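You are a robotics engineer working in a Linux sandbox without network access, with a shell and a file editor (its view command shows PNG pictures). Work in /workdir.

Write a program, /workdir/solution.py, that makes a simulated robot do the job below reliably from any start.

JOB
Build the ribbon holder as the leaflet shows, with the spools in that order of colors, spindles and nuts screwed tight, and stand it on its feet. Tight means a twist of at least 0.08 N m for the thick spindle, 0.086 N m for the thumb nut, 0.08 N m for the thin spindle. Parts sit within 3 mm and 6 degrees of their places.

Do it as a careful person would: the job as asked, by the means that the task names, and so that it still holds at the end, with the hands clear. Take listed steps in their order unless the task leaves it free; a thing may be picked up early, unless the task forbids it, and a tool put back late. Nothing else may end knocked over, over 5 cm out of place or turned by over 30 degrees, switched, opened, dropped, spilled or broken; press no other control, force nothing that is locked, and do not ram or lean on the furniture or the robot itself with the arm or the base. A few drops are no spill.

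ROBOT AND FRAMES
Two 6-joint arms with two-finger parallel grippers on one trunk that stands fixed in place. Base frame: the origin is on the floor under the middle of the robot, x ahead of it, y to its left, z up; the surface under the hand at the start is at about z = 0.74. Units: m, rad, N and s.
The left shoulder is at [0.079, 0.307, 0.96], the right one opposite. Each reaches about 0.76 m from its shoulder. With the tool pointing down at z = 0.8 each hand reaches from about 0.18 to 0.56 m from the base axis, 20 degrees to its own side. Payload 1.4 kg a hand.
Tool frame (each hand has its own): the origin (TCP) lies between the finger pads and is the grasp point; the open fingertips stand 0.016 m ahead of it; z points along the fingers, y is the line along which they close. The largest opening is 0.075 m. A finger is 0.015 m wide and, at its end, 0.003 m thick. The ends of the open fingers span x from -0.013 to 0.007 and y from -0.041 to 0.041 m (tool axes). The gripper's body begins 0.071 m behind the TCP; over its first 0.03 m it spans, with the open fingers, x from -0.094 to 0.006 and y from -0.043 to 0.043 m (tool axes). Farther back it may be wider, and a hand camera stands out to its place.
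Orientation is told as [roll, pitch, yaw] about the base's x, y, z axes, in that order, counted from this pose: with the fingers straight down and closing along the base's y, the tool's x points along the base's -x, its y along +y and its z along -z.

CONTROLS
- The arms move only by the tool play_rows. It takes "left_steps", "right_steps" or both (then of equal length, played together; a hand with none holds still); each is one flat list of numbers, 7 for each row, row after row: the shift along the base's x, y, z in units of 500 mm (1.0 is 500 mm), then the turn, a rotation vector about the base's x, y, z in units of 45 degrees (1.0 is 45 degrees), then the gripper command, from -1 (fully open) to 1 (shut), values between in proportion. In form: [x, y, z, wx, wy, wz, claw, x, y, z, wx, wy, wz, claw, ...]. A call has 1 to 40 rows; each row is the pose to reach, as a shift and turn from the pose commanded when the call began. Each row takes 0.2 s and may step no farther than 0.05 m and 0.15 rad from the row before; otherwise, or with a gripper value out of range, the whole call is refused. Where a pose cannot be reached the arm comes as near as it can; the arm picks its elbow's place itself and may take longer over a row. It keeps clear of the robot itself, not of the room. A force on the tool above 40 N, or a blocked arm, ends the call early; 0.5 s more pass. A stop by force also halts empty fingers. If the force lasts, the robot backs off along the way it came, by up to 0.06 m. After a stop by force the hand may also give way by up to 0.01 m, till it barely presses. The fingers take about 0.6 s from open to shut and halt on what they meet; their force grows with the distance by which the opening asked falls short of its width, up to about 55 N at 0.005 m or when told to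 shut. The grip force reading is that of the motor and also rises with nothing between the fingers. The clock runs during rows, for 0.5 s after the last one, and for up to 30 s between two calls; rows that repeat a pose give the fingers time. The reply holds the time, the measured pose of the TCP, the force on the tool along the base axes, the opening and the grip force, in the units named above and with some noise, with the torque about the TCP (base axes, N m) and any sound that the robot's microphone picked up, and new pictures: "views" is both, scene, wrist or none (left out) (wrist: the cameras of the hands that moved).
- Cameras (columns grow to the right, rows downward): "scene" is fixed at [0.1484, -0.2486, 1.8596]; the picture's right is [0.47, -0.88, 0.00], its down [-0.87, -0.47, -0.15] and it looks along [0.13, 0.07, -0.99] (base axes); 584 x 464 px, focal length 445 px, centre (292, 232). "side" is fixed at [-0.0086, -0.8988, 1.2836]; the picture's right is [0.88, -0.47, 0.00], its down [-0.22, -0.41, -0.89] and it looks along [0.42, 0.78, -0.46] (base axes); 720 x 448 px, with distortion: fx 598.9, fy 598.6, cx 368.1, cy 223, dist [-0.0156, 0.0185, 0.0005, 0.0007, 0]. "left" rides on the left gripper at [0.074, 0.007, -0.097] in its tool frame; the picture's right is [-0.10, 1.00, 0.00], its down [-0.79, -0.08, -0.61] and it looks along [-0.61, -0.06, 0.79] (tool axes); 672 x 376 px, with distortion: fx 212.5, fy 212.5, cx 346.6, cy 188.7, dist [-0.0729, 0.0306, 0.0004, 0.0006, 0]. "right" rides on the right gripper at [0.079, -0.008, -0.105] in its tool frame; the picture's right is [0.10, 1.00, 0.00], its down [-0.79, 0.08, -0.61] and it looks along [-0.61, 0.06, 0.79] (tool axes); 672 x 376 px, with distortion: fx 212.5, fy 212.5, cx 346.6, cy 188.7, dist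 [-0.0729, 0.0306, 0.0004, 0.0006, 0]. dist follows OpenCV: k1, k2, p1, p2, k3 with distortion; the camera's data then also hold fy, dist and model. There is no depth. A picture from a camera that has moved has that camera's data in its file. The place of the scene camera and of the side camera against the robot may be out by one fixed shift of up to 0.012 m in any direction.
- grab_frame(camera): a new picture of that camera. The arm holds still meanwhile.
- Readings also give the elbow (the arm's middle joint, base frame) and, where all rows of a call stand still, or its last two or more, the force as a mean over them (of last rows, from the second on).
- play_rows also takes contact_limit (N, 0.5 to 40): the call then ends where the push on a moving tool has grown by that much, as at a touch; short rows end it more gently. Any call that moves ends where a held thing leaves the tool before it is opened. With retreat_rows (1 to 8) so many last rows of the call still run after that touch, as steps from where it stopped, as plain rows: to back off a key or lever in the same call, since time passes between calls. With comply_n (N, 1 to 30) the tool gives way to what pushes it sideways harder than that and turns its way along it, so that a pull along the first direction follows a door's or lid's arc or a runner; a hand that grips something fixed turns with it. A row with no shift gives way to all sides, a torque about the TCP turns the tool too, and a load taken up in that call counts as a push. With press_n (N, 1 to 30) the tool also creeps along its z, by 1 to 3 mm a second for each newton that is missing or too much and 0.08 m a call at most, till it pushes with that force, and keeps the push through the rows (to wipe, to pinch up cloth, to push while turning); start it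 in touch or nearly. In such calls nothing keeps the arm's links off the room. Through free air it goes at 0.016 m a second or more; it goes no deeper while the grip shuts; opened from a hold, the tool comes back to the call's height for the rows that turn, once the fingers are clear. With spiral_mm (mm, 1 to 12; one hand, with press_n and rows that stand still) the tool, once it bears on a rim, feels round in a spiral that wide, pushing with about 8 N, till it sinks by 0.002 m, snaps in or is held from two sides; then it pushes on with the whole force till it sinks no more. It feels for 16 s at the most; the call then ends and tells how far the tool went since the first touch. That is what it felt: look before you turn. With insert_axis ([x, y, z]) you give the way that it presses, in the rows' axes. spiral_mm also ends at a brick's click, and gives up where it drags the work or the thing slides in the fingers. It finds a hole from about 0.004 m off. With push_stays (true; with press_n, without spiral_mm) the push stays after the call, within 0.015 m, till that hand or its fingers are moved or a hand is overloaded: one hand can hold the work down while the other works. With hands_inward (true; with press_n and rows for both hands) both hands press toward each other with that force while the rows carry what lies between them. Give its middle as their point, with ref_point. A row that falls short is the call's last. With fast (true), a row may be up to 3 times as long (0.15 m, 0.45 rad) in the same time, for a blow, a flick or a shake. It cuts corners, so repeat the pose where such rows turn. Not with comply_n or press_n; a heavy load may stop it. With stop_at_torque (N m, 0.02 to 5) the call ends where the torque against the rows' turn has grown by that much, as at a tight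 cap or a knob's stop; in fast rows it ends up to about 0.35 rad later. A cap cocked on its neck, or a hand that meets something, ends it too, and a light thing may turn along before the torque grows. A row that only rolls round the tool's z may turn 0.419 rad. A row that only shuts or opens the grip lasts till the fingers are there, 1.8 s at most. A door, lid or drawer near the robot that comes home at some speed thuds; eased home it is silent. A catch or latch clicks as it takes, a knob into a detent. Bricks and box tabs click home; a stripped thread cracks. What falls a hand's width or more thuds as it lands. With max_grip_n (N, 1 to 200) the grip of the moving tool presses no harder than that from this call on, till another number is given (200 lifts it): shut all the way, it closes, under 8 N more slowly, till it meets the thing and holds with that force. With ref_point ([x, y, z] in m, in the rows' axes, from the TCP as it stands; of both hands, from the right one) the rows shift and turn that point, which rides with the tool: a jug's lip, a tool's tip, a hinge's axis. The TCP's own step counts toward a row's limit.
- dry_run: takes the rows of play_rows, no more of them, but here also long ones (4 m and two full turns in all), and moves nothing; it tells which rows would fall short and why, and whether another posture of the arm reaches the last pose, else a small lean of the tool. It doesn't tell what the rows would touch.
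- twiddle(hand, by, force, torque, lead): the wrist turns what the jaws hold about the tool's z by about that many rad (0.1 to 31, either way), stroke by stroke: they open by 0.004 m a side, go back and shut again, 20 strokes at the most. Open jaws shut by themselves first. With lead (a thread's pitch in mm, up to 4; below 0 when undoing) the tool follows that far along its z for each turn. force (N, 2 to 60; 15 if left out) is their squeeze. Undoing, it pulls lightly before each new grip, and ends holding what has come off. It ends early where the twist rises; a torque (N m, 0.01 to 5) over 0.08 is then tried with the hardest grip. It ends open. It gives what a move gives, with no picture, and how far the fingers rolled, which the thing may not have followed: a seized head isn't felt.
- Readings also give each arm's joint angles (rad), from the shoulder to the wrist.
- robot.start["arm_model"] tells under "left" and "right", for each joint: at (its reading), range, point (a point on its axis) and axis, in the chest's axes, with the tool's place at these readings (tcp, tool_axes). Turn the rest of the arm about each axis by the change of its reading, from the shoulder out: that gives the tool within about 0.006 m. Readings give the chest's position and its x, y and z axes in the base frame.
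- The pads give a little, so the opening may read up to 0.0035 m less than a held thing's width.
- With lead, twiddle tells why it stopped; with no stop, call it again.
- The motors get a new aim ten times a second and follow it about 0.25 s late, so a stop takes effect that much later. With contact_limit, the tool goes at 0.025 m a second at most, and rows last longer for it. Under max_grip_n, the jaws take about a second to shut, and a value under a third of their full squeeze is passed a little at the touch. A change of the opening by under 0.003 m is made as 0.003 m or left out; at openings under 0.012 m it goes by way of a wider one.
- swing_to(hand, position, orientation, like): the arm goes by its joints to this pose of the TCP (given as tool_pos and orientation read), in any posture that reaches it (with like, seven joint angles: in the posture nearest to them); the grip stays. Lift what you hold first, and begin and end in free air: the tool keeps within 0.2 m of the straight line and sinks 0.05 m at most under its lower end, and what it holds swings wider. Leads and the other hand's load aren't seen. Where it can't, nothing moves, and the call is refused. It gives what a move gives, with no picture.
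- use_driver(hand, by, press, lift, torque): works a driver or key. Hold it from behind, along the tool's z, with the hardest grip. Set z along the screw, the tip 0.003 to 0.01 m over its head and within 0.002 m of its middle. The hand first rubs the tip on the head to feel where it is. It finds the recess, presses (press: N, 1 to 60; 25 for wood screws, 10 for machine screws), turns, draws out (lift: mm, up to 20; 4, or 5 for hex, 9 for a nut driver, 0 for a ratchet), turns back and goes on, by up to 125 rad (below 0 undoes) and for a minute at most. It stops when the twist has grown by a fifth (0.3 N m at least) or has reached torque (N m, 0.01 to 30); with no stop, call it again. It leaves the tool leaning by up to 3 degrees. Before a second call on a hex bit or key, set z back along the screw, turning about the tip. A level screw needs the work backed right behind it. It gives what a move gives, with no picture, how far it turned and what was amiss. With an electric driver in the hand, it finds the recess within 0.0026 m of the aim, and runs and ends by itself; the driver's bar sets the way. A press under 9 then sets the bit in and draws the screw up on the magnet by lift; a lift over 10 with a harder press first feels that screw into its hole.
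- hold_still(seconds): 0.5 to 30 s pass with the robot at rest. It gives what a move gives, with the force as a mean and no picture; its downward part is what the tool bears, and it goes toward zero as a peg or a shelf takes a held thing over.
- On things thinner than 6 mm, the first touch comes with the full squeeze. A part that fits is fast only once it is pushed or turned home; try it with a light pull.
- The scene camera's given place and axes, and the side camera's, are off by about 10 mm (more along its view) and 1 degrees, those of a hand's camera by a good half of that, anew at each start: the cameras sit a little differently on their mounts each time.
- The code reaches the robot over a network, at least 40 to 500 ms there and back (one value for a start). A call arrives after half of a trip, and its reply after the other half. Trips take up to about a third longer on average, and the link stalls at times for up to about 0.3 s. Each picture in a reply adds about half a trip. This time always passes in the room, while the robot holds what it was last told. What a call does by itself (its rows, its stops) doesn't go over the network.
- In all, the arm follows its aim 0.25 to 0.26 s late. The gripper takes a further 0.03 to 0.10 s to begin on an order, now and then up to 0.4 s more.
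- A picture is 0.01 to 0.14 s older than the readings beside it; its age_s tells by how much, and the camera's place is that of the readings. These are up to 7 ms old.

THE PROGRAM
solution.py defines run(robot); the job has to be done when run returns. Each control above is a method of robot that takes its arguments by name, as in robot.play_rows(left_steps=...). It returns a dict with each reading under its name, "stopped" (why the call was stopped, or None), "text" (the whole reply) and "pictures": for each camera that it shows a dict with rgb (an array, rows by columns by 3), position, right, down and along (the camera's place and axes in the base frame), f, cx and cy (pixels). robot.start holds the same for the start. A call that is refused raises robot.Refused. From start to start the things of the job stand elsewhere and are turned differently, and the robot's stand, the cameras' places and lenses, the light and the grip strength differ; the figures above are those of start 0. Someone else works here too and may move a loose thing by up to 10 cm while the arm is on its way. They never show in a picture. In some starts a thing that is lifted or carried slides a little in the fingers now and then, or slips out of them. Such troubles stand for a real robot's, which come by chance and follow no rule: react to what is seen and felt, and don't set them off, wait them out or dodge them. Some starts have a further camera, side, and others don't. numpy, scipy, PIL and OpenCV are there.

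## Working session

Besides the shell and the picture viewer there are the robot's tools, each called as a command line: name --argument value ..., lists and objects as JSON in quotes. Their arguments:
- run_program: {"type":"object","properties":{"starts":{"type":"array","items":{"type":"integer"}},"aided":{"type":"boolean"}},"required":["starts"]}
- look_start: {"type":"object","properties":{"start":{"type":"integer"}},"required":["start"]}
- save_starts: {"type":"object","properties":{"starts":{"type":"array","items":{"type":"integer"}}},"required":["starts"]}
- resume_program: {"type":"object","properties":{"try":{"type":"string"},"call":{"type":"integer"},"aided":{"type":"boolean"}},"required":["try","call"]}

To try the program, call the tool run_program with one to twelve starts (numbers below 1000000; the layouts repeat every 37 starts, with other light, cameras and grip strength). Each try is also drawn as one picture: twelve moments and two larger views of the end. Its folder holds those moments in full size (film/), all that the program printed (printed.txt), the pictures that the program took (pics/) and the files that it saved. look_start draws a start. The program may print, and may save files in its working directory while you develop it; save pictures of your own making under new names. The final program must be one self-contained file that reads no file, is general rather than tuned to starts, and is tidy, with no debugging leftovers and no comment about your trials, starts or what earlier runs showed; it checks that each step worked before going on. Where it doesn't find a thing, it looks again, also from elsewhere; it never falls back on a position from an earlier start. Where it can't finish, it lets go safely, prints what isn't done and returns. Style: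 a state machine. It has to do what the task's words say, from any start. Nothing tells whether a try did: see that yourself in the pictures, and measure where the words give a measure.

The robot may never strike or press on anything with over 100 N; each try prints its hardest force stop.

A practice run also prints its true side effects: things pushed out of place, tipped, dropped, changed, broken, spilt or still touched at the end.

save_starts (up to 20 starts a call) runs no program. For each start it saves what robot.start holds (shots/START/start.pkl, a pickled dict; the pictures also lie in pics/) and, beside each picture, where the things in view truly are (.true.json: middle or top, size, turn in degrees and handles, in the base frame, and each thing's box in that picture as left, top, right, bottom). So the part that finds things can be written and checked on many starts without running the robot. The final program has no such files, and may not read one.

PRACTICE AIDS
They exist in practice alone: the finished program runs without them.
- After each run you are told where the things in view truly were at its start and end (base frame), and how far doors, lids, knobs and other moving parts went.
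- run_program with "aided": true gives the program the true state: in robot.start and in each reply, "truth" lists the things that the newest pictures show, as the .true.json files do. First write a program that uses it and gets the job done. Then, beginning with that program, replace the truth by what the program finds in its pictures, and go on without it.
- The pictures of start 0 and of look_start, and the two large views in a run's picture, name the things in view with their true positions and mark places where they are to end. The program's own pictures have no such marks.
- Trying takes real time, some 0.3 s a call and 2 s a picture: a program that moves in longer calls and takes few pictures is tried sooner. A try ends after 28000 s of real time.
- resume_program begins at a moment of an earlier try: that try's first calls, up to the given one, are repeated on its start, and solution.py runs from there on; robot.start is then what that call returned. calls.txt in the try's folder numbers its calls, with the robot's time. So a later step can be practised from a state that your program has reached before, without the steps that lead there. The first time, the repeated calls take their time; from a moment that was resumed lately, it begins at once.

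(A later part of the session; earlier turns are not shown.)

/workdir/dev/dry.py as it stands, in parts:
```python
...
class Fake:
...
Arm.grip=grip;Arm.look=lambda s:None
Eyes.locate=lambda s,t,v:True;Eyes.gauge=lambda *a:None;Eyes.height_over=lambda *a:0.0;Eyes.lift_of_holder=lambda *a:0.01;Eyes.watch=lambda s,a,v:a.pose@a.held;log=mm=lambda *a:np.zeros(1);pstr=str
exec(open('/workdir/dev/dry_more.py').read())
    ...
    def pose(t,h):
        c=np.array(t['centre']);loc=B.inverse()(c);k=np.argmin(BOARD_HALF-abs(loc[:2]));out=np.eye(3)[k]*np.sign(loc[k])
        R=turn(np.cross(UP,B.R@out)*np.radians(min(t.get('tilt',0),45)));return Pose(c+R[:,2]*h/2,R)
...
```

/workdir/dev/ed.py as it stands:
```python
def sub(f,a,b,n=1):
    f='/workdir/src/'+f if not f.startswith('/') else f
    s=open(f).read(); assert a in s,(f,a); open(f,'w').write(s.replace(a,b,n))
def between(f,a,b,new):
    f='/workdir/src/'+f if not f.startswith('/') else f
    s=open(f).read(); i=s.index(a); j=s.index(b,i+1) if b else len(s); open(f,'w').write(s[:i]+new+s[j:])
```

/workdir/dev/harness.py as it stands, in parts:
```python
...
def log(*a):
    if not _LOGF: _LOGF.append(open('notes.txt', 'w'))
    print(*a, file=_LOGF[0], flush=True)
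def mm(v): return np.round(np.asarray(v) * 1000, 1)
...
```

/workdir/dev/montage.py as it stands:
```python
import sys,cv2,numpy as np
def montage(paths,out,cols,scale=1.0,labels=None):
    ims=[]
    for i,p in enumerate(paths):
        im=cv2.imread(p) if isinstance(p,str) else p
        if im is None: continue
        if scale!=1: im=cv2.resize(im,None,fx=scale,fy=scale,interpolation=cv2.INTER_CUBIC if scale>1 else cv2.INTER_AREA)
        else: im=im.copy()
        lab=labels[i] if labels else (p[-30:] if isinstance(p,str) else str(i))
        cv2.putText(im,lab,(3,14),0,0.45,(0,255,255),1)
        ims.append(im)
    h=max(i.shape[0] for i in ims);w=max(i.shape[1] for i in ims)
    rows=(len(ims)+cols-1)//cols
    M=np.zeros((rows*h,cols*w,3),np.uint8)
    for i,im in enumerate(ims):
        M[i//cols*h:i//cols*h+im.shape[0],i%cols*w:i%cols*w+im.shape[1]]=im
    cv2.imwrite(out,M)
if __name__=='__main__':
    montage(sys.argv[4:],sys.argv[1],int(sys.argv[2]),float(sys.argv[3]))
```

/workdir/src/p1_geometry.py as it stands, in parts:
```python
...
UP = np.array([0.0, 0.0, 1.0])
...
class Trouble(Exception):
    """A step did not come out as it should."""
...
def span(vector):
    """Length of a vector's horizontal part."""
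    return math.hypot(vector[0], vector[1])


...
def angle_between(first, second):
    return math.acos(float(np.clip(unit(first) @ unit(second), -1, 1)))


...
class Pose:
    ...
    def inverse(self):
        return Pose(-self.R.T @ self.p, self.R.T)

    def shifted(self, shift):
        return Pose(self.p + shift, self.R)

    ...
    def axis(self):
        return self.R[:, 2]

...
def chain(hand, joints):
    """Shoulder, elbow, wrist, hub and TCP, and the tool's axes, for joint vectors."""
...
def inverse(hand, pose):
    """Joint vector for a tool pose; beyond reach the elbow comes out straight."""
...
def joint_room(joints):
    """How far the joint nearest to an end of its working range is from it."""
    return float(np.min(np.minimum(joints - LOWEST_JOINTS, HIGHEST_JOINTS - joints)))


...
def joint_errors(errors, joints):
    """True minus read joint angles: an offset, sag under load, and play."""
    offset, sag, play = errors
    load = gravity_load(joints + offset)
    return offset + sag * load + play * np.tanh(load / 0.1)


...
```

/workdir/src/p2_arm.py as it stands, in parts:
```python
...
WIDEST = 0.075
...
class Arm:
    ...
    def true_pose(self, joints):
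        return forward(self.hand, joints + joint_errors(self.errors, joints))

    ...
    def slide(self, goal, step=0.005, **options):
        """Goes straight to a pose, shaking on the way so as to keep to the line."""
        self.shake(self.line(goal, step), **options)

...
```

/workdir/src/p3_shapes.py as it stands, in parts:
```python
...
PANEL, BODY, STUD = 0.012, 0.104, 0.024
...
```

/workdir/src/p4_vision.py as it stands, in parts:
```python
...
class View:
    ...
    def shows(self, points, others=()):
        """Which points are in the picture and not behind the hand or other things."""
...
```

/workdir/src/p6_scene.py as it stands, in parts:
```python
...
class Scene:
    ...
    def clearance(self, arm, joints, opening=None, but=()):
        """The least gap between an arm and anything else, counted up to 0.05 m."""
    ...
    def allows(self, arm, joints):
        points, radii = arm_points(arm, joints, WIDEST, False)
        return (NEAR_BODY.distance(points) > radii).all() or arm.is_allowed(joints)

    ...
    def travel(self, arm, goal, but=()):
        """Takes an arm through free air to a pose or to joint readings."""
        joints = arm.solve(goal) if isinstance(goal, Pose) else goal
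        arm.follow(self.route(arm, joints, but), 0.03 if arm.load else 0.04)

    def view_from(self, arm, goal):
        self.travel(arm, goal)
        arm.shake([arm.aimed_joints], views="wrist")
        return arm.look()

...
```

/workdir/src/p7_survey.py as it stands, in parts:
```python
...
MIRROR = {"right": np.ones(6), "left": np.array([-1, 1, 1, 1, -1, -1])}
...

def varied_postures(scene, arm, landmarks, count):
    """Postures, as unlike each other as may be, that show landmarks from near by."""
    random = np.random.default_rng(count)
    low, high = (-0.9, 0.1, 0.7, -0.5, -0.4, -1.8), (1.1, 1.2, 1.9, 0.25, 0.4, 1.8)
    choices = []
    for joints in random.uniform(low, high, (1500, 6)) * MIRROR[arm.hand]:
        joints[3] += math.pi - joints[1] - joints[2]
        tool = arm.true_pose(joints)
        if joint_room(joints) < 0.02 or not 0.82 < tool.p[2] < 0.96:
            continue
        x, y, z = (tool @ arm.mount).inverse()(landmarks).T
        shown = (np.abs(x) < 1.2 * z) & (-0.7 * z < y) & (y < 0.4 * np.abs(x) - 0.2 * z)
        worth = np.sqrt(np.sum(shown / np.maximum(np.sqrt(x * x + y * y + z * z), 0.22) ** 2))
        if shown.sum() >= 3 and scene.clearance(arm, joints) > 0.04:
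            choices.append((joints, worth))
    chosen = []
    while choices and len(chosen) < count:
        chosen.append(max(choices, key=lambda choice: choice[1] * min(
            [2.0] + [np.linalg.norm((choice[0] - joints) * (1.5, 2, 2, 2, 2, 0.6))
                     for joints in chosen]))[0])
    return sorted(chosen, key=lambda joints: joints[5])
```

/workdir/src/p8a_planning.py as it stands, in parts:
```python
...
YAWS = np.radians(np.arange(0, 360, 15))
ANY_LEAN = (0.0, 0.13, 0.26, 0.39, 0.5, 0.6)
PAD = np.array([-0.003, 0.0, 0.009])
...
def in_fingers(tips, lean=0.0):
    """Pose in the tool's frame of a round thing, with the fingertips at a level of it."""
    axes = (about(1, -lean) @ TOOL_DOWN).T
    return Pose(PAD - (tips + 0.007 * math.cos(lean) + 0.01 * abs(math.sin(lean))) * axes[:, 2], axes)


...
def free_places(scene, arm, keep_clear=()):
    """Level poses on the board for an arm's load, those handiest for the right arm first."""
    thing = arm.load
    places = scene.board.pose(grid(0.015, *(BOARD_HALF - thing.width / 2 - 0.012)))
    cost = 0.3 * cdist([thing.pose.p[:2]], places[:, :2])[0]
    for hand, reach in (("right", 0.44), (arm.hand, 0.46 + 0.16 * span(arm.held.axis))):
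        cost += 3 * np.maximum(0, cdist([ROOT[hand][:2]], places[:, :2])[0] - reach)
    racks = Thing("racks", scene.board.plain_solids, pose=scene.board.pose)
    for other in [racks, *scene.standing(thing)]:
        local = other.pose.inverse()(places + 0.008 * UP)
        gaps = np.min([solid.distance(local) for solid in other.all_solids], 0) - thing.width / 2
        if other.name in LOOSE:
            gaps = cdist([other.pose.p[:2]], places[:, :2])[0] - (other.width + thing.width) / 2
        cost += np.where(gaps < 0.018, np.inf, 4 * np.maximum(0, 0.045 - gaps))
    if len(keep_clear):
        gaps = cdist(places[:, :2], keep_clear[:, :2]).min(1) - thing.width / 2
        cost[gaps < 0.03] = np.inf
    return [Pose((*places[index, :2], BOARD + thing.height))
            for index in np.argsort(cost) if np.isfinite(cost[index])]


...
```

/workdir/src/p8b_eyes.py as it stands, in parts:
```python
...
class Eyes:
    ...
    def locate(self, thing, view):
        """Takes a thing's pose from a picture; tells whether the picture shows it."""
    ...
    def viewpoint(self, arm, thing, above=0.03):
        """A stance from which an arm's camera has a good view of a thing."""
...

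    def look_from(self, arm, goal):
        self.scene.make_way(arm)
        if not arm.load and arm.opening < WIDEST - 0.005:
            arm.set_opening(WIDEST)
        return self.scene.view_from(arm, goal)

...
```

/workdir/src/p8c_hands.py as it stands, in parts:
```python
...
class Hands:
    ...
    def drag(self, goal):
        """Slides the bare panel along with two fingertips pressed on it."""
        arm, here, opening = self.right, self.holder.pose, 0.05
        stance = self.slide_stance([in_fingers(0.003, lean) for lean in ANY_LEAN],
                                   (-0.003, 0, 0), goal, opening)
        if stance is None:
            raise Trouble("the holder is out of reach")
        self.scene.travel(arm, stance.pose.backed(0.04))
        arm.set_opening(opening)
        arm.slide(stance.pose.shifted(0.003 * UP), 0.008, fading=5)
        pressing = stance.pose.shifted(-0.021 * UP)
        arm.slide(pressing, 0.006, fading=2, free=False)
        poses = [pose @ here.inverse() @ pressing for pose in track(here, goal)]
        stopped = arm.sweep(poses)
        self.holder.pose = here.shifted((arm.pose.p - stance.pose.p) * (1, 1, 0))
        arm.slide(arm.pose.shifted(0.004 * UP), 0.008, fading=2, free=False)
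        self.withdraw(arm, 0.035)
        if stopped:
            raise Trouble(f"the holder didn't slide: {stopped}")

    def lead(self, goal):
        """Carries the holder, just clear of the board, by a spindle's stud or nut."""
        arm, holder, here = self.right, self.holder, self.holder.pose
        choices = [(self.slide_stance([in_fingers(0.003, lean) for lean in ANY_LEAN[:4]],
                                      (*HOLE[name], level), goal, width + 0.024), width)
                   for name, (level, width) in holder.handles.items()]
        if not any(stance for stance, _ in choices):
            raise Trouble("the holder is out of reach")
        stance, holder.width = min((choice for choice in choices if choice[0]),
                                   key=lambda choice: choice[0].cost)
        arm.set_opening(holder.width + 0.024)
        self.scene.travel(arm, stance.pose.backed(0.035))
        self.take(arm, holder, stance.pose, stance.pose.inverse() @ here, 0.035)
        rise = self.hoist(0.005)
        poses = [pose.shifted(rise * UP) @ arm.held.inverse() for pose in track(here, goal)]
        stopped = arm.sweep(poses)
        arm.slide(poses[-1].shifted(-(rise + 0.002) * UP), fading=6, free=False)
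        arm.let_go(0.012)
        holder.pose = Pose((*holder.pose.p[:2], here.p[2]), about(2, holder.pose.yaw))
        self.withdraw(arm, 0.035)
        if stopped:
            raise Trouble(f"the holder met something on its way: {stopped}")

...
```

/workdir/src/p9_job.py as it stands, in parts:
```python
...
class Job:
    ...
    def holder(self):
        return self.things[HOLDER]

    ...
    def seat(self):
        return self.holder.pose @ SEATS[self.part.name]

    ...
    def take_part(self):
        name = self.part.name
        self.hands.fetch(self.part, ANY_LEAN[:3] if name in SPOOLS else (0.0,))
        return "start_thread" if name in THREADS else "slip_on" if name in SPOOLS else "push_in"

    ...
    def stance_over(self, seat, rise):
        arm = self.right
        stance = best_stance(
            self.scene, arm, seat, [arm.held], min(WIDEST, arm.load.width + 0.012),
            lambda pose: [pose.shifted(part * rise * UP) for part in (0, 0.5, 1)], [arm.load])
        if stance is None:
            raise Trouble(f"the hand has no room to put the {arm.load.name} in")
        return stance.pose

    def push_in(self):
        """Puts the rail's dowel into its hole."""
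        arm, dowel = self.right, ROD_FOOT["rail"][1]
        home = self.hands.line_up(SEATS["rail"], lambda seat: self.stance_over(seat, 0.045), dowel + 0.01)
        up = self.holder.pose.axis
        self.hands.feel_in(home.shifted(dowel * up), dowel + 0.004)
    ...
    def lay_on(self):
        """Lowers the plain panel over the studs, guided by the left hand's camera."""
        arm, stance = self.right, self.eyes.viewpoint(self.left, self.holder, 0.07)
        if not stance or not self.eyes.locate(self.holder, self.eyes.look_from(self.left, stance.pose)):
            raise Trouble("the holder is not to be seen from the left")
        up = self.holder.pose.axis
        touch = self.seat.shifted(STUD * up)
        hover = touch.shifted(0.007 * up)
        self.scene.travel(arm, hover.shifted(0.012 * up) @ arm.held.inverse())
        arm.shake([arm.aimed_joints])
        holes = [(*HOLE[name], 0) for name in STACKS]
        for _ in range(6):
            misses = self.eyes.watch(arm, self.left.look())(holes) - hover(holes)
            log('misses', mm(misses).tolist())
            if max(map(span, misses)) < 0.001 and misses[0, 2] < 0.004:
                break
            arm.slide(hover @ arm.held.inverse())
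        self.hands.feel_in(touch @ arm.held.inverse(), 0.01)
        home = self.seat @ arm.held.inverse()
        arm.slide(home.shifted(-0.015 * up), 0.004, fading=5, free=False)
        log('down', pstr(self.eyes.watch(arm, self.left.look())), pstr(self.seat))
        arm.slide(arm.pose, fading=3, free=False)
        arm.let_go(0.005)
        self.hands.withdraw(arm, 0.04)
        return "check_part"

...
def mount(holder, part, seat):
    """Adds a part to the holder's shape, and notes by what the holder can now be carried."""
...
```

```bash
cd /workdir; cat src/p4_vision.py; cat dev/off.py dev/ed.py dev/lay.py
```

```text
# ---------------------------------------------------------------------------
# Vision
# ---------------------------------------------------------------------------


# A thing lies level, or leans on one of the board's edges.
LEANS = ((0, 0, 0), (0, 0.33, 0), (0, -0.33, 0), (0.33, 0, 0), (-0.33, 0, 0))


def sample(image, pixels):
    """Interpolates an image at an array of pixel positions."""
    flat = pixels.reshape(-1, 2).astype(np.float32)
    padded = np.pad(flat, ((0, -len(flat) % 256 or 256), (0, 0))).reshape(-1, 256, 2)
    values = cv2.remap(image, padded, None, cv2.INTER_LINEAR, borderMode=cv2.BORDER_REPLICATE)
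    return values.reshape(-1, *image.shape[2:])[:len(flat)].reshape(
        pixels.shape[:-1] + image.shape[2:])


class View:
    """A picture of a hand's camera, with the state of the arm that took it."""

    def __init__(self, arm, picture):
        self.arm, self.joints, self.opening = arm, arm.joints, arm.opening
        self.rgb = np.ascontiguousarray(picture["rgb"], np.uint8)
        self.focal = np.array([picture["f"], picture.get("fy", picture["f"])])
        self.centre = np.array([picture["cx"], picture["cy"]])
        self.distortion = picture.get("dist", np.zeros(5))
        self.marks = {}
        self.place()

    def place(self):
        """Puts the camera where the arm's calibration now has it."""
        self.tool = self.arm.true_pose(self.joints)
        self.camera = self.tool @ self.arm.mount

    def project(self, points):
        local = (points - self.camera.p) @ self.camera.R
        depth = np.maximum(local[..., 2], 0.2 * np.abs(local[..., :2]).max(-1) + 1e-6)
        x, y = local[..., 0] / depth, local[..., 1] / depth
        k1, k2, p1, p2, k3 = self.distortion
        r2 = x * x + y * y
        gain = 1 + r2 * (k1 + r2 * (k2 + r2 * k3))
        return self.centre + self.focal * np.stack([
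            x * gain + 2 * p1 * x * y + p2 * (r2 + 2 * x * x),
            y * gain + 2 * p2 * x * y + p1 * (r2 + 2 * y * y)], -1)

    def rays(self, pixels):
        """Directions of pixels in the camera's frame."""
        matrix = np.diag([*self.focal, 1.0])
        matrix[:2, 2] = self.centre
        flat = cv2.undistortPoints(np.array(pixels, float).reshape(-1, 1, 2), matrix,
                                   np.array(self.distortion))[:, 0]
        return unit(np.column_stack([flat, np.ones(len(flat))]))

    def hand_solids(self):
        return [(self.tool, PALM)] + [
            (self.tool.shifted(side * self.opening / 2 * self.tool.R[:, 1]), finger)
            for side, finger in FINGERS.items()]

    def shows(self, points, others=()):
        """Which points are in the picture and not behind the hand or other things."""
        pixels = self.project(points)
        seen = ((pixels > 4) & (pixels < np.array(self.rgb.shape[1::-1]) - 5)).all(-1)
        screens = [(pose, solid, 0.002) for pose, solid in self.hand_solids()]
        screens += [(thing.pose, solid, 0.001) for thing in others for solid in thing.all_solids]
        for pose, solid, grown in screens:
            local = pose.inverse()
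            seen &= ~solid.hides(local(self.camera.p), local(points), grown)
        return seen

    def outline(self, thing, pose, others=()):
        """Visible edge samples of a thing: points, normals in the picture, signedness."""
        edges = thing.edges(pose.inverse()(self.camera.p))
        edges = edges[self.shows(pose(edges[:, :3]), others)]
        points = pose(edges[:, :3])
        along = unit(self.project(points + 1e-4 * edges[:, 3:6] @ pose.R.T) - self.project(points))
        return points, along[:, ::-1] * (-1, 1), edges[:, 6] > 0

    @functools.lru_cache(maxsize=4)
    def smooth(self):
        return cv2.GaussianBlur(self.rgb.astype(np.float32), (0, 0), 0.6)

    @functools.lru_cache(maxsize=4)
    def grain(self):
        """Per pixel, the doubled direction of the edge there; short where it is faint."""
        image = np.sqrt(cv2.GaussianBlur(self.rgb.astype(np.float32), (0, 0), 1.1) + 4)
        dx, dy = (cv2.Sobel(image, -1, *order, scale=1 / 8) for order in ((1, 0), (0, 1)))
        xx, yy, xy = (dx * dx).sum(2), (dy * dy).sum(2), (dx * dy).sum(2)
        return np.dstack([xx - yy, 2 * xy]) / (xx + yy + 0.25 ** 2)[..., None]

    def warmth(self, others=()):
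        """Per pixel, how much more red than blue there is; NaN where the table is hidden."""
        image = np.log(self.smooth() + 8)
        warmth = image[..., 0] - image[..., 2]
        hidden = np.pad(np.zeros(np.array(warmth.shape) - 2, np.uint8), 1, constant_values=1)
        screens = [(thing.pose, solid) for thing in others for solid in thing.all_solids]
        for pose, solid in self.hand_solids() + screens:
            corners = pose(solid.corners)
            if ((corners - self.camera.p) @ self.camera.axis).max() > 0:
                hull = cv2.convexHull(self.project(corners).round().astype(np.int32))
                cv2.fillConvexPoly(hidden, hull, 1)
        hidden = cv2.dilate(hidden, np.ones((7, 7), np.uint8)) > 0
        return np.where(hidden, np.nan, warmth - np.percentile(warmth[~hidden], 35))

    def edge_offsets(self, pixels, normals, signed, reach):
        """How far along its normal the edge nearest each pixel lies, and how strong it is."""
        steps = np.arange(-round(2 * reach) - 2, round(2 * reach) + 3) / 2
        line = pixels[:, None] + steps[:, None] * normals[:, None]
        along = (normals[:, ::-1] * (-1, 1))[:, None]
        profile = sum(sample(self.smooth(), line + k * along) for k in (-1, 0, 1)) / 3
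        whiteness = profile.min(2)
        slope = np.where(signed[:, None], 1.7 * (whiteness[:, 2:] - whiteness[:, :-2]),
                         np.linalg.norm(profile[:, 2:] - profile[:, :-2], axis=2))
        before, middle, after = slope[:, :-2], slope[:, 1:-1], slope[:, 2:]
        peaks = np.where((middle >= before) & (middle > after), middle.clip(0), 0)
        best = (np.sqrt(peaks) * np.exp(-0.5 * (steps[2:-2] / reach) ** 2)).argmax(1)
        at = np.arange(len(best)), best
        bend = np.maximum(2 * middle[at] - before[at] - after[at], 1e-6)
        return steps[2:-2][best] + np.clip(0.25 * (after[at] - before[at]) / bend, -0.5, 0.5), peaks[at]

    def flatten(self, height, radius, cell):
        """The level plane at a height as seen from above: its points and their colours."""
        ticks = np.arange(-radius, radius, cell)
        x, y = np.meshgrid(ticks + self.camera.p[0], ticks + self.camera.p[1])
        points = np.dstack([x, y, np.full_like(x, height)])
        return points, sample(self.smooth(), self.project(points))


def nudged(pose, step, axes):
    """A pose after a small shift and turn, both given in some axes."""
    return Pose(pose.p + axes @ step[:3], turn(axes @ step[3:]) @ pose.R)


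def fit(thing, views, start, spread, others=(), axes=np.eye(3), reaches=(3, 2, 1.5, 1.5)):
    """Lays a thing's edges on those of the pictures.

    `spread` is how far its pose may be from `start`: three shifts and three
    turns in `axes`. Returns the pose, the share of its visible edges that
    were met, and their number.
    """
    step, spread = np.zeros(6), np.array(spread, float) + 1e-7
    for reach in reaches:
        pose = nudged(start, step, axes)
        slopes, offsets, weights = [np.zeros((0, 6))], [], []
        for view in views:
            points, normals, signed = view.outline(thing, pose, others)
            if not len(points):
                continue
            pixels = view.project(points)
            offset, strength = view.edge_offsets(pixels, normals, signed, reach)
            moves = [np.broadcast_to(axis, points.shape) for axis in axes.T]
            moves += [np.cross(axis, points - pose.p) for axis in axes.T]
            moved = view.project(points + 1e-5 * np.array(moves))
            slopes.append(((moved - pixels) * normals).sum(2).T / 1e-5)
            offsets += list(offset)
            weights += list(strength ** 2 / (strength ** 2 + 6.0 ** 2))
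        if len(offsets) < 12:
            return start, 0.0, len(offsets)
        slopes, offsets, weights = np.vstack(slopes), np.array(offsets), np.array(weights)
        change = np.zeros(6)
        for scale in (1.5, 0.8, 0.4, 0.25, 0.25):
            trust = weights / (1 + ((offsets - slopes @ change) / (scale * reach)) ** 2)
            change = np.linalg.solve(
                slopes.T @ (slopes * trust[:, None]) + np.diag(spread ** -2),
                slopes.T @ (trust * offsets) - step / spread ** 2)
        step = step + change
    met = (np.abs(offsets - slopes @ change) < 0.8) & (weights > 0.4)
    return nudged(start, step, axes), float(met.mean()), len(met)


def search(thing, views, starts, shifts, others=()):
    """The pose, among shifts of some poses, at which a thing's edges match best."""
    best = (-1.0, starts[0])
    for start in starts:
        total, count = np.zeros(len(shifts)), 0
        for view in views:
            points, normals, _ = view.outline(thing, start, others)
            every = max(1, len(points) // 60)
            points, (nx, ny) = points[::every], normals[::every].T
            doubled = np.column_stack([nx * nx - ny * ny, 2 * nx * ny])
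            for first in range(0, len(shifts), 2000) if len(points) else ():
                pixels = view.project(shifts[first:first + 2000, None] + points)
                total[first:first + 2000] += (sample(view.grain(), pixels) * doubled).sum((1, 2))
            count += len(points)
        score = total.max() / (count + 10)
        if score > best[0]:
            best = score, start.shifted(shifts[total.argmax()])
    return best[1], float(best[0])


def grid(cell, *reaches, axes=np.eye(3)):
    """Shifts that fill a box, which reaches so far along each of the axes."""
    ticks = [cell * np.arange(-round(reach / cell), round(reach / cell) + 1)
             for reach in (*reaches, 0, 0)[:3]]
    return np.stack(np.meshgrid(*ticks), -1).reshape(-1, 3) @ axes.T


def ring_colour(view, spool, pose):
    """Name of the ribbon colour on a spool's face, if it is one."""
    bore, inner, outer, _, _ = spool.size
    rings = [pose(circle(radius, 0)[:, :3]) for radius in ((inner + outer) / 2, (bore + inner) / 2)]
    seen = view.shows(rings[0]) & view.shows(rings[1])
    if seen.sum() < 8:
        return None
    colour, white = (np.median(sample(view.smooth(), view.project(ring[seen])), 0) for ring in rings)
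    distance = np.linalg.norm(pose.p - view.camera.p)
    misses = {}
    for name, (share, _) in SPOOLS.items():
        # From afar, blur mixes the ribbon's colour and the dark bore into the white.
        for mixed in np.linspace(0, min(0.85, 1.8 * distance), 7):
            ratio = np.log(np.array(share) / (1 - mixed + mixed * np.array(share)))
            miss = np.log((colour + 1) / (white + 1)) - ratio
            misses[name, mixed] = np.linalg.norm(miss - 0.6 * miss.mean()) / np.linalg.norm(ratio)
    name, mixed = min(misses, key=misses.get)
    return name if misses[name, mixed] < 0.33 else None


def fit_spool(view, spool, start, others=()):
    """A spool's pose from the rings on its face in one picture, with the share met."""
    scale = view.focal[0] / np.linalg.norm(start.p - view.camera.p)
    reaches = [max(1.2, scale * reach) for reach in (0.003, 0.002, 0.0015, 0.001)]
    pose, met, count = fit(spool, [view], start, (0.03,) * 3 + (0.3, 0.3, 0), others,
                           start.R, reaches)
    return pose, met * min(1.0, count / 36)


def spot_spools(view):
    """The spools that a picture shows lying about: colour -> pose of the upper face."""
    cell = 0.0015
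    points, colours = view.flatten(BOARD + 0.025, 0.42, cell)
    whiteness = np.log(colours.min(2) + 15)
    radii = cell * np.hypot(*np.meshgrid(np.arange(-22, 23), np.arange(-22, 23)))
    match = 0
    for size, scale in itertools.product((NARROW, BROAD), (0.88, 1.0, 1.13)):
        bore, inner, outer, rim = scale * np.array(size[:4])
        white = ((radii > bore) & (radii < inner)) | ((radii > outer) & (radii < rim))
        face = cv2.GaussianBlur(white.astype(np.float32), (0, 0), 0.9)
        mask = ((radii > bore + 0.8 * cell) & (radii < rim - cell / 2)).astype(np.float32)
        face = (face - face[mask > 0].mean()) * mask
        mean, square = (cv2.filter2D(x, -1, mask / mask.sum()) for x in (whiteness, whiteness ** 2))
        spread = np.sqrt(np.maximum(square - mean ** 2, 0) + 0.04 ** 2)
        match = np.maximum(match, cv2.filter2D(whiteness, -1, face) / spread
                           / np.linalg.norm(face) / math.sqrt(mask.sum()))
    peaks = (match > 0.3) & (match == cv2.dilate(match, np.ones((21, 21), np.uint8)))
    places = points[peaks][np.argsort(-match[peaks])]
    found = {}
    for place in places[view.shows(places)][:30]:
        best, level = (0.7, None, None), {}
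        for tilt, size in itertools.product(LEANS, (NARROW, BROAD)):
            if any(tilt) and (best[1] or level[size] < 0.25):
                continue
            spool = make_spool("spool", size)
            sight = place - view.camera.p
            start = Pose(view.camera.p + sight * (BOARD + size[4] - view.camera.p[2]) / sight[2],
                         turn(tilt))
            pose, met = fit_spool(view, spool, start)
            level.setdefault(size, met)
            name = ring_colour(view, spool, pose) if met > best[0] else None
            if name and SPOOLS[name][1] is size and abs(pose.p[2] - start.p[2]) < 0.05:
                best = met, name, pose
        if best[1] and best[1] not in found:
            found[best[1]] = best[2]
    return found


MAP_CELL = 0.003
MAP = np.stack(np.meshgrid(np.arange(0.12, 0.85, MAP_CELL), np.arange(-0.78, 0.7, MAP_CELL),
                           indexing="ij"), -1)


def warmth_map(views, heights, others=()):
    """The warmth of colour that the pictures agree on over the table, at some heights."""
    layers = []
    for view in views:
        warmth = view.warmth(others)
        for height in heights:
            points = np.dstack([MAP, np.full(MAP.shape[:2], height)])
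            near = np.linalg.norm(points - view.camera.p, axis=2) < 0.6
            layers.append(np.where(near, sample(warmth, view.project(points)), np.nan))
    layers = np.sort(layers, axis=0)
    counts = np.isfinite(layers).sum(0)
    return np.nan_to_num(np.take_along_axis(layers, (0.4 * counts).astype(int)[None], 0)[0])


def footprints(warmth, solids, height, yaws, rim=0.012):
    """Where a map is warm within a cut through some solids and not around it.

    Yields level poses with their contrast, the best first.
    """
    middle = np.mean([solid.middle for solid in solids], 0) * (1, 1, 0)
    reach = max(span(solid.middle - middle) + solid.reach for solid in solids) + rim
    offsets = grid(MAP_CELL, reach, reach)
    side = round(math.sqrt(len(offsets)))
    contrasts = []
    for yaw in yaws:
        points = offsets @ about(2, yaw) + middle + height * UP
        gaps = np.min([solid.distance(points) for solid in solids], 0).reshape(side, side).T
        inside, around = gaps < 0, (gaps > MAP_CELL) & (gaps < MAP_CELL + rim)
        contrasts.append(cv2.filter2D(warmth, -1, inside / inside.sum() - around / around.sum()))
    best, turns = np.max(contrasts, 0), np.argmax(contrasts, 0)
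    peaks = best == cv2.dilate(best, np.ones((15, 15), np.uint8))
    for at in sorted(zip(*np.nonzero(peaks & (best > 0.05))), key=lambda at: -best[at]):
        axes = about(2, yaws[turns[at]])
        yield Pose(np.append(MAP[at], 0) - axes @ middle, axes), float(best[at])
import os; os.environ['OPENBLAS_NUM_THREADS']='1'
import glob,pickle,time,sys
for f in sorted(glob.glob('/workdir/src/p*.py')): exec(compile(open(f).read(),f,'exec'))
_h=open('/workdir/dev/harness.py').read();exec(_h[:_h.index('def truths(')])
from montage import montage
def readlog(path):
    f=open(path if path.endswith('pkl') else f'/workdir/runs/{path}/log.pkl','rb');L=[]
    while True:
        try: L.append(pickle.load(f))
        except (EOFError,pickle.UnpicklingError): return L
def base_of(run):
    l=open(f'/workdir/runs/{run}/notes.txt').readline().split()
    return (int(l[2]) if len(l)>2 else int(os.path.basename(l[1])[:4]),l[1]) if l and l[0]=='RESUMED' else (0,None)
_LOGS={}
def at(run,call,after=False):
    """job of the checkpoint before (or after) a call, and that call's view"""
    if run not in _LOGS: _LOGS.clear();_LOGS[run]=readlog(run)
    L=_LOGS[run];base,src=base_of(run);cks=([src] if src else [])+sorted(glob.glob(f'/workdir/runs/{run}/ck/*.pkl'))
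    num=lambda c:int(os.path.basename(c)[:4]);before=[c for c in cks if num(c)<call]
    job=rebuild(pickle.load(open([c for c in cks if num(c)>=call][0] if after or not before else before[-1],'rb')))
    for n,k,r in L[:call-base+1]:
        if 'left_tool_pos' in r: job.link.reply=r
    V=[View(a,r['pictures'][a.hand]) for a in job.arms if a.hand in(r.get('pictures') or {})]
    for v in V: v.truth=r.get('truth')
    return job,(V[-1] if V else None)
def draw(view,items,zoom=2,others=(),crop=None):
    im=cv2.resize((255*(view.rgb[...,::-1]/255.)**0.75).astype(np.uint8),None,fx=zoom,fy=zoom,interpolation=cv2.INTER_CUBIC);U=[]
    for th,pose in items:
        pts,n,s=view.outline(th,pose,[o for o in others if o is not th])
        if not len(pts): continue
        px=view.project(pts);off,st=view.edge_offsets(px,n,s,1.5)
        for u,o,w in zip(px,off,st):
            U.append(u);c=(0,255,0) if abs(o)<0.8 and w>4.9 else (255,120,0) if w<=4.9 else (0,0,255)
            cv2.circle(im,tuple(np.round(((u+0.5)*zoom-0.5)*16).astype(int)),16,c,-1,cv2.LINE_AA,4)
    if crop and U:
        c=((np.min(U,0)+np.max(U,0))/2*zoom).astype(int);im=np.pad(im,((crop,crop),(crop,crop),(0,0)))[c[1]+crop//2:c[1]+crop//2+crop,c[0]+crop//2:c[0]+crop//2+crop]
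    return im
def plot(series,w=430,h=330):
    im=np.full((h,w,3),255,np.uint8);X=np.concatenate([s[0] for s in series]);Y=np.concatenate([s[1] for s in series])
    f=lambda x,y:(int(30+(x-X.min())/np.ptp(X)*(w-40)),int(h-15-(y-Y.min())/np.ptp(Y)*(h-35)))
    for (x,y),c in zip(series,[(255,0,0),(0,0,255),(150,150,150),(0,160,0)]):
        P=[f(a,b) for a,b in zip(x,y)]
        for a,b in zip(P,P[1:]): cv2.line(im,a,b,c,1);cv2.circle(im,b,2,c,-1)
    cv2.putText(im,'x %.1f..%.1f y %.1f..%.1f'%(X.min(),X.max(),Y.min(),Y.max()),(40,14),0,0.45,(0,0,0),1);return im
def sub(f,a,b,n=1):
    f='/workdir/src/'+f if not f.startswith('/') else f
    s=open(f).read(); assert a in s,(f,a); open(f,'w').write(s.replace(a,b,n))
def between(f,a,b,new):
    f='/workdir/src/'+f if not f.startswith('/') else f
    s=open(f).read(); i=s.index(a); j=s.index(b,i+1) if b else len(s); open(f,'w').write(s[:i]+new+s[j:])
import json,glob,pickle,numpy as np
def things(s):
    out={}
    for c in ['scene','side','right','left']:
        try: t=json.load(open(f'/workdir/shots/{s}/pics/000_{c}.true.json'))['things']
        except Exception: continue
        for x in t: out[(x['name'],tuple(x['centre']))]=x
    return list(out.values())
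STARTS=sorted(int(p.split('/')[-1]) for p in glob.glob('/workdir/shots/*'))
if __name__=='__main__':
  for s in STARTS:
    T=things(s); st=pickle.load(open(f'/workdir/shots/{s}/start.pkl','rb'))
    g=lambda n:[t for t in T if t['name']==n]
    def f(n):
        a=g(n); return (a[0]['centre'],a[0]['yaw']) if a else None
    print(s,len(T),'side' in st['pictures'],f('ribbon holder project board'),f('threaded end panel'),f('plain end panel'),f('thick spindle'), st['chest position'])
```

```bash
cd /workdir/dev; cat > /tmp/e.py <<'EOF'
import sys; sys.path.insert(0,'/workdir/dev')
from ed import *
sub('p8a_planning.py','ANY_LEAN = (0.0, 0.13, 0.26, 0.39, 0.5, 0.6)','''# Leans of the hand on a round part: forward to reach far, backward to work near the body.
SMALL_LEAN = (0.0, 0.13, 0.26)
FORWARD_LEAN = (*SMALL_LEAN, 0.39, 0.5, 0.6)
ANY_LEAN = (*FORWARD_LEAN, -0.13, -0.26, -0.39)''')
sub('p8a_planning.py','0.46 + 0.16 * span(arm.held.axis)','0.46 - 0.16 * arm.held.axis[0]')
sub('p8a_planning.py','''    cost = 0.3 * cdist([thing.pose.p[:2]], places[:, :2])[0]
''','''    cost = 0.3 * cdist([thing.pose.p[:2]], places[:, :2])[0] + 3 * np.maximum(0, 0.29 - places[:, 0])
''')
sub('p8c_hands.py','ANY_LEAN[:4]','FORWARD_LEAN[:4]')
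sub('p8c_hands.py','[in_fingers(0.003, lean) for lean in ANY_LEAN],','[in_fingers(0.003, lean) for lean in FORWARD_LEAN],')
sub('p9_job.py','ANY_LEAN[:3]','SMALL_LEAN')
between('p7_survey.py','def varied_postures',None,'''def postures_facing(arm, points):
    """Yields many postures over the table, with the camera's distance to the points it shows."""
    low, high = (-1.0, 0.0, 0.7, -0.7, -0.5, -1.9), (1.2, 1.2, 1.9, 0.25, 0.5, 1.9)
    postures = np.random.default_rng(0).uniform(low, high, (12000, 6)) * MIRROR[arm.hand]
    postures[:, 3] += math.pi - postures[:, 1] - postures[:, 2]
    (*_, tcps), axes = chain(arm.hand, postures + joint_errors(arm.errors, postures))
    local = arm.mount.inverse()(np.einsum("nji,nmj->nmi", axes, points - tcps[:, None]))
    x, y, z = np.moveaxis(local, -1, 0)
    shown = (np.abs(x) < 1.2 * z) & (-0.7 * z < y) & (y < 0.4 * np.abs(x) - 0.2 * z)
    for joints, distances in zip(postures, np.where(shown, np.linalg.norm(local, axis=2), np.inf)):
        if np.isfinite(distances).any() and joint_room(joints) > 0.02:
            yield joints, distances


def varied_postures(scene, arm, landmarks, count):
    """Postures, as unlike each other as may be, that show landmarks from near by."""
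    choices = []
    for joints, distances in itertools.islice(postures_facing(arm, landmarks), 1500):
        if (np.isfinite(distances).sum() >= 3 and 0.82 < arm.true_pose(joints).p[2] < 0.96
                and scene.clearance(arm, joints) > 0.04):
            choices.append((joints, np.linalg.norm(1 / np.maximum(distances, 0.22))))
    chosen = []
    while choices and len(chosen) < count:
        chosen.append(max(choices, key=lambda choice: choice[1] * min(
            [2.0] + [np.linalg.norm((choice[0] - joints) * (1.5, 2, 2, 2, 2, 0.6))
                     for joints in chosen]))[0])
    return sorted(chosen, key=lambda joints: joints[5])
''')
sub('p8b_eyes.py','''    def look_from(''','''    def vantages(self, arm, thing):
        """Yields postures that show the whole of a thing slantwise from above, the nearest first."""
        corners = thing.pose(np.vstack([solid.corners for solid in thing.solids]))
        top = np.append(corners.mean(0)[:2], corners[:, 2].max())
        options = []
        for joints, distances in postures_facing(arm, corners):
            if np.isfinite(distances).all():
                sight = (arm.true_pose(joints) @ arm.mount).p - top
                options.append((np.linalg.norm(sight) + 0.3 * abs(angle_between(sight, UP) - 0.8), joints))
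        for _, joints in sorted(options, key=lambda option: option[0]):
            if self.scene.clearance(arm, joints, WIDEST) > 0.035 and self.scene.allows(arm, joints):
                yield joints

    def look_from(''')
between('p9_job.py','''        arm, stance = self.right, self.eyes.viewpoint(self.left''','''        holes = [''','''        arm = self.right
        self.scene.travel(arm, self.seat.shifted((STUD + 0.05) * UP) @ arm.held.inverse())
        for joints in itertools.islice(self.eyes.vantages(self.left, self.holder), 0, 15, 5):
            log('vantage', joints, mm((self.left.true_pose(joints) @ self.left.mount).p - self.seat.p))
            if self.eyes.locate(self.holder, self.scene.view_from(self.left, joints)):
                break
        else:
            raise Trouble("the holder is not to be seen from the left")
        up = self.holder.pose.axis
        touch = self.seat.shifted(STUD * up)
        hover = touch.shifted(0.007 * up)
        arm.slide(hover.shifted(0.012 * up) @ arm.held.inverse(), 0.01)
''')
EOF
python3 /tmp/e.py; sed -i 's/log=mm=lambda \*a:np.zeros(1);pstr=str/mm=lambda v:np.round(np.asarray(v)*1000);log=lambda *a:a[0]=="vantage" and EV.append("V%s"%a[2]);pstr=str/' dry.py
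(python3 dry.py 0 1 2 3 4 5 6 7 8 9 10 11 12 13 14 15 16 17 > /tmp/d1.txt 2>&1 &  python3 dry.py 19 20 21 22 23 24 25 26 27 28 29 30 31 32 33 34 35 36 55 > /tmp/d2.txt 2>&1; wait); cat /tmp/d1.txt /tmp/d2.txt
```

```text
0 t 939 calls 381 pics 57 cpu 20 room -0.00  drag(0.40,-0.19) LLLLLLLL lead(0.52,-0.08,-107)  V[-203.   61.  187.]  FAIL check_part ['plain panel'] Trouble('there is no clear way for the right arm')
1 t 462 calls 188 pics 30 cpu 8 room -0.00 R drag(0.40,-0.19) LLLL FAIL take_part ['orange'] Trouble("the right hand can't get at the orange")
2 t 1524 calls 600 pics 89 cpu 39 room -0.02 R drag(0.35,-0.11) LLLLLLLLLLLLLLLL lead(0.48,0.01,-98)  V[-172.  114.  220.]  lead(0.38,-0.12,-97)  lead(0.49,0.01,-97)  
3 t 1281 calls 517 pics 74 cpu 32 room -0.00  drag(0.35,-0.05) LLLLLLLLLLLLLL lead(0.42,0.10,-83)  V[-159.   45.  186.]  lead(0.39,-0.08,-82)  FAIL take_part ['nut 2'] Trouble('neither hand can get at the nut 2')
4 t 1237 calls 510 pics 74 cpu 31 room -0.00 R drag(0.36,-0.10) LLLLLLLLLLLL lead(0.47,0.02,-93)  V[-159.   61.  203.]  lead(0.32,-0.05,-94)  FAIL take_part ['nut 2'] Trouble('neither hand can get at the nut 2')
5 t 790 calls 345 pics 48 cpu 23 room 0.00 R drag(0.32,-0.07) LLRLLLLLL FAIL slip_on ['red'] Trouble('there is no clear way for the right arm')
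6 t 1058 calls 494 pics 62 cpu 33 room -0.01 R drag(0.33,-0.09) LLRLLLLLLLL lead(0.41,0.11,-83)  V[ 48. 172. 203.]  FAIL check_part ['plain panel'] Trouble('there is no clear way for the right arm')
7 t 312 calls 137 pics 24 cpu 3 room 0.07  drag(0.35,-0.09)  FAIL take_part ['orange'] Trouble('neither hand can get at the orange')
8 t 529 calls 205 pics 33 cpu 12 room -0.01 R drag(0.39,-0.07) LLLL FAIL take_part ['teal'] Trouble('neither hand can get at the teal')
9 t 1394 calls 565 pics 84 cpu 41 room -0.02  drag(0.35,-0.11) RLLLLLLLLLLLL lead(0.49,-0.02,-98)  V[-208.   -0.  178.]  lead(0.38,-0.14,-98)  lead(0.49,-0.02,-98)  
10 t 853 calls 333 pics 52 cpu 20 room -0.00 RRR drag(0.39,-0.16) LLLLLL FAIL take_part ['green'] Trouble('neither hand can get at the green')
11 t 1150 calls 462 pics 74 cpu 27 room -0.04 LLRLL lead(0.51,-0.04,-104)  V[-154.  -32.  213.]  lead(0.36,-0.10,-104)  lead(0.51,-0.04,-103)  
12 t 1306 calls 517 pics 76 cpu 32 room -0.03  drag(0.36,-0.13) LLRLLLLLLLLLLLL lead(0.50,-0.01,-99)  V[-99. 148. 167.]  lead(0.38,-0.13,-99)  FAIL take_part ['nut 2'] Trouble('there is no clear way for the right arm')
13 t 1531 calls 624 pics 88 cpu 48 room -0.03  drag(0.32,-0.06) LLLLLLLLLLLLLL lead(0.45,0.05,-91)  V[-203.   14.  207.]  lead(0.36,-0.09,-91) RLL lead(0.45,0.05,-90)  
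14 t 531 calls 217 pics 34 cpu 10 room 0.05  drag(0.38,-0.09) LLLL FAIL take_part ['blue'] Trouble('neither hand can get at the blue')
15 t 842 calls 358 pics 49 cpu 24 room 0.07  drag(0.33,-0.08) LLLLLLLLLLLL FAIL slip_on ['red'] Trouble('there is no clear way for the right arm')
16 t 672 calls 302 pics 43 cpu 16 room -0.00  drag(0.33,-0.08) LLLLLL FAIL slip_on ['red'] Trouble('there is no clear way for the right arm')
17 t 1019 calls 419 pics 60 cpu 27 room -0.00  drag(0.33,-0.09) LLLLRLLLLLL lead(0.48,0.00,-95)  V[-109.  113.  201.]  FAIL check_part ['plain panel'] Trouble('there is no clear way for the right arm')
19 t 1482 calls 588 pics 87 cpu 40 room -0.01 R drag(0.38,-0.16) LLLLLLLLLLLLLL lead(0.53,-0.09,-107)  V[-150.   77.  203.]  lead(0.41,-0.21,-106)  lead(0.53,-0.09,-106)  
20 t 735 calls 341 pics 46 cpu 18 room 0.07 R drag(0.34,-0.09) LLRLLLL FAIL slip_on ['red'] Trouble('there is no clear way for the right arm')
21 t 1493 calls 599 pics 88 cpu 42 room -0.01 R drag(0.36,-0.12) LLLLLLLLLLLLLL lead(0.45,0.06,-90)  V[-172.  121.  190.]  lead(0.34,-0.09,-89) R lead(0.45,0.06,-89)  
22 t 996 calls 551 pics 58 cpu 29 room -0.00  drag(0.35,-0.09) LLRLLLLLLLLLL FAIL place_holder ['plain panel'] Trouble('there is no place on the board at which the holder can be worked on')
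23 t 1144 calls 452 pics 66 cpu 30 room -0.00 R drag(0.37,-0.08) LLLLLLLLLLLL lead(0.51,-0.01,-99)  V[-134.  114.  205.]  lead(0.42,-0.11,-99)  FAIL take_part ['nut 1'] Trouble('neither hand can get at the nut 1')
24 t 1145 calls 549 pics 67 cpu 31 room -0.04  drag(0.26,-0.03) LLLLRLLLLLLLLLL lead(0.38,0.11,-82)  V[-116.  152.  189.]  lead(0.29,-0.04,-81)  FAIL take_part ['nut 1'] Trouble('neither hand can get at the nut 1')
25 t 526 calls 210 pics 35 cpu 9 room 0.07 RR drag(0.39,-0.18) LL FAIL take_part ['blue'] Trouble('neither hand can get at the blue')
26 t 1066 calls 435 pics 62 cpu 31 room -0.03 RR drag(0.40,-0.15) LLLLLLLLLL lead(0.46,0.04,-92)  V[-100.  162.  205.]  FAIL check_part ['plain panel'] Trouble('there is no clear way for the right arm')
27 t 579 calls 259 pics 38 cpu 14 room -0.03 LLLL FAIL take_part ['red'] Trouble('neither hand can get at the red')
28 t 964 calls 393 pics 59 cpu 28 room -0.01 RR drag(0.36,-0.13) LLRLLLL lead(0.49,0.01,-98)  V[-99. 126. 170.]  FAIL check_part ['plain panel'] Trouble('there is no clear way for the right arm')
29 t 654 calls 264 pics 42 cpu 13 room 0.04 R drag(0.37,-0.13) LLLL FAIL take_part ['red'] Trouble('neither hand can get at the red')
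30 t 1417 calls 580 pics 85 cpu 38 room -0.03  drag(0.40,-0.18) LLLLLLLLLLLLLL lead(0.49,-0.00,-97)  V[-108.   71.  120.]  lead(0.36,-0.11,-96)  lead(0.49,-0.00,-97)  
31 t 1424 calls 601 pics 86 cpu 50 room 0.00 LR drag(0.29,-0.04) LLLLLLLLLLLL lead(0.39,0.11,-83)  V[ 55. 161. 199.]  lead(0.35,-0.07,-82)  lead(0.39,0.11,-82)  
32 t 333 calls 161 pics 25 cpu 7 room -0.00  FAIL take_part ['teal'] Trouble('neither hand can get at the teal')
33 t 1463 calls 575 pics 86 cpu 40 room -0.04  drag(0.42,-0.21) LLLLLLLLLLLLLL lead(0.55,-0.15,-114)  V[-108.  115.  224.]  lead(0.42,-0.24,-113) R lead(0.55,-0.15,-113)  
34 t 1298 calls 519 pics 81 cpu 29 room -0.04  drag(0.43,-0.24) LLLLLLRLL lead(0.53,-0.08,-108)  V[-160.   74.  206.]  lead(0.38,-0.15,-108) R lead(0.53,-0.08,-108)  
35 t 619 calls 252 pics 42 cpu 10 room 0.06 R drag(0.43,-0.25) LLLL FAIL take_part ['red'] Trouble('neither hand can get at the red')
36 t 1601 calls 625 pics 91 cpu 44 room -0.00 RR drag(0.33,-0.08) LLLLLLLLLLLLLLLL lead(0.45,0.06,-90)  V[-173.  116.  189.]  lead(0.37,-0.08,-89) R lead(0.45,0.06,-89)  
55 t 1086 calls 474 pics 63 cpu 27 room 0.03  drag(0.29,-0.05) LLLLLLLLLLLLLL lead(0.41,0.12,-85)  V[-95. 171. 198.]  FAIL check_part ['plain panel'] Trouble('there is no clear way for the right arm')
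```

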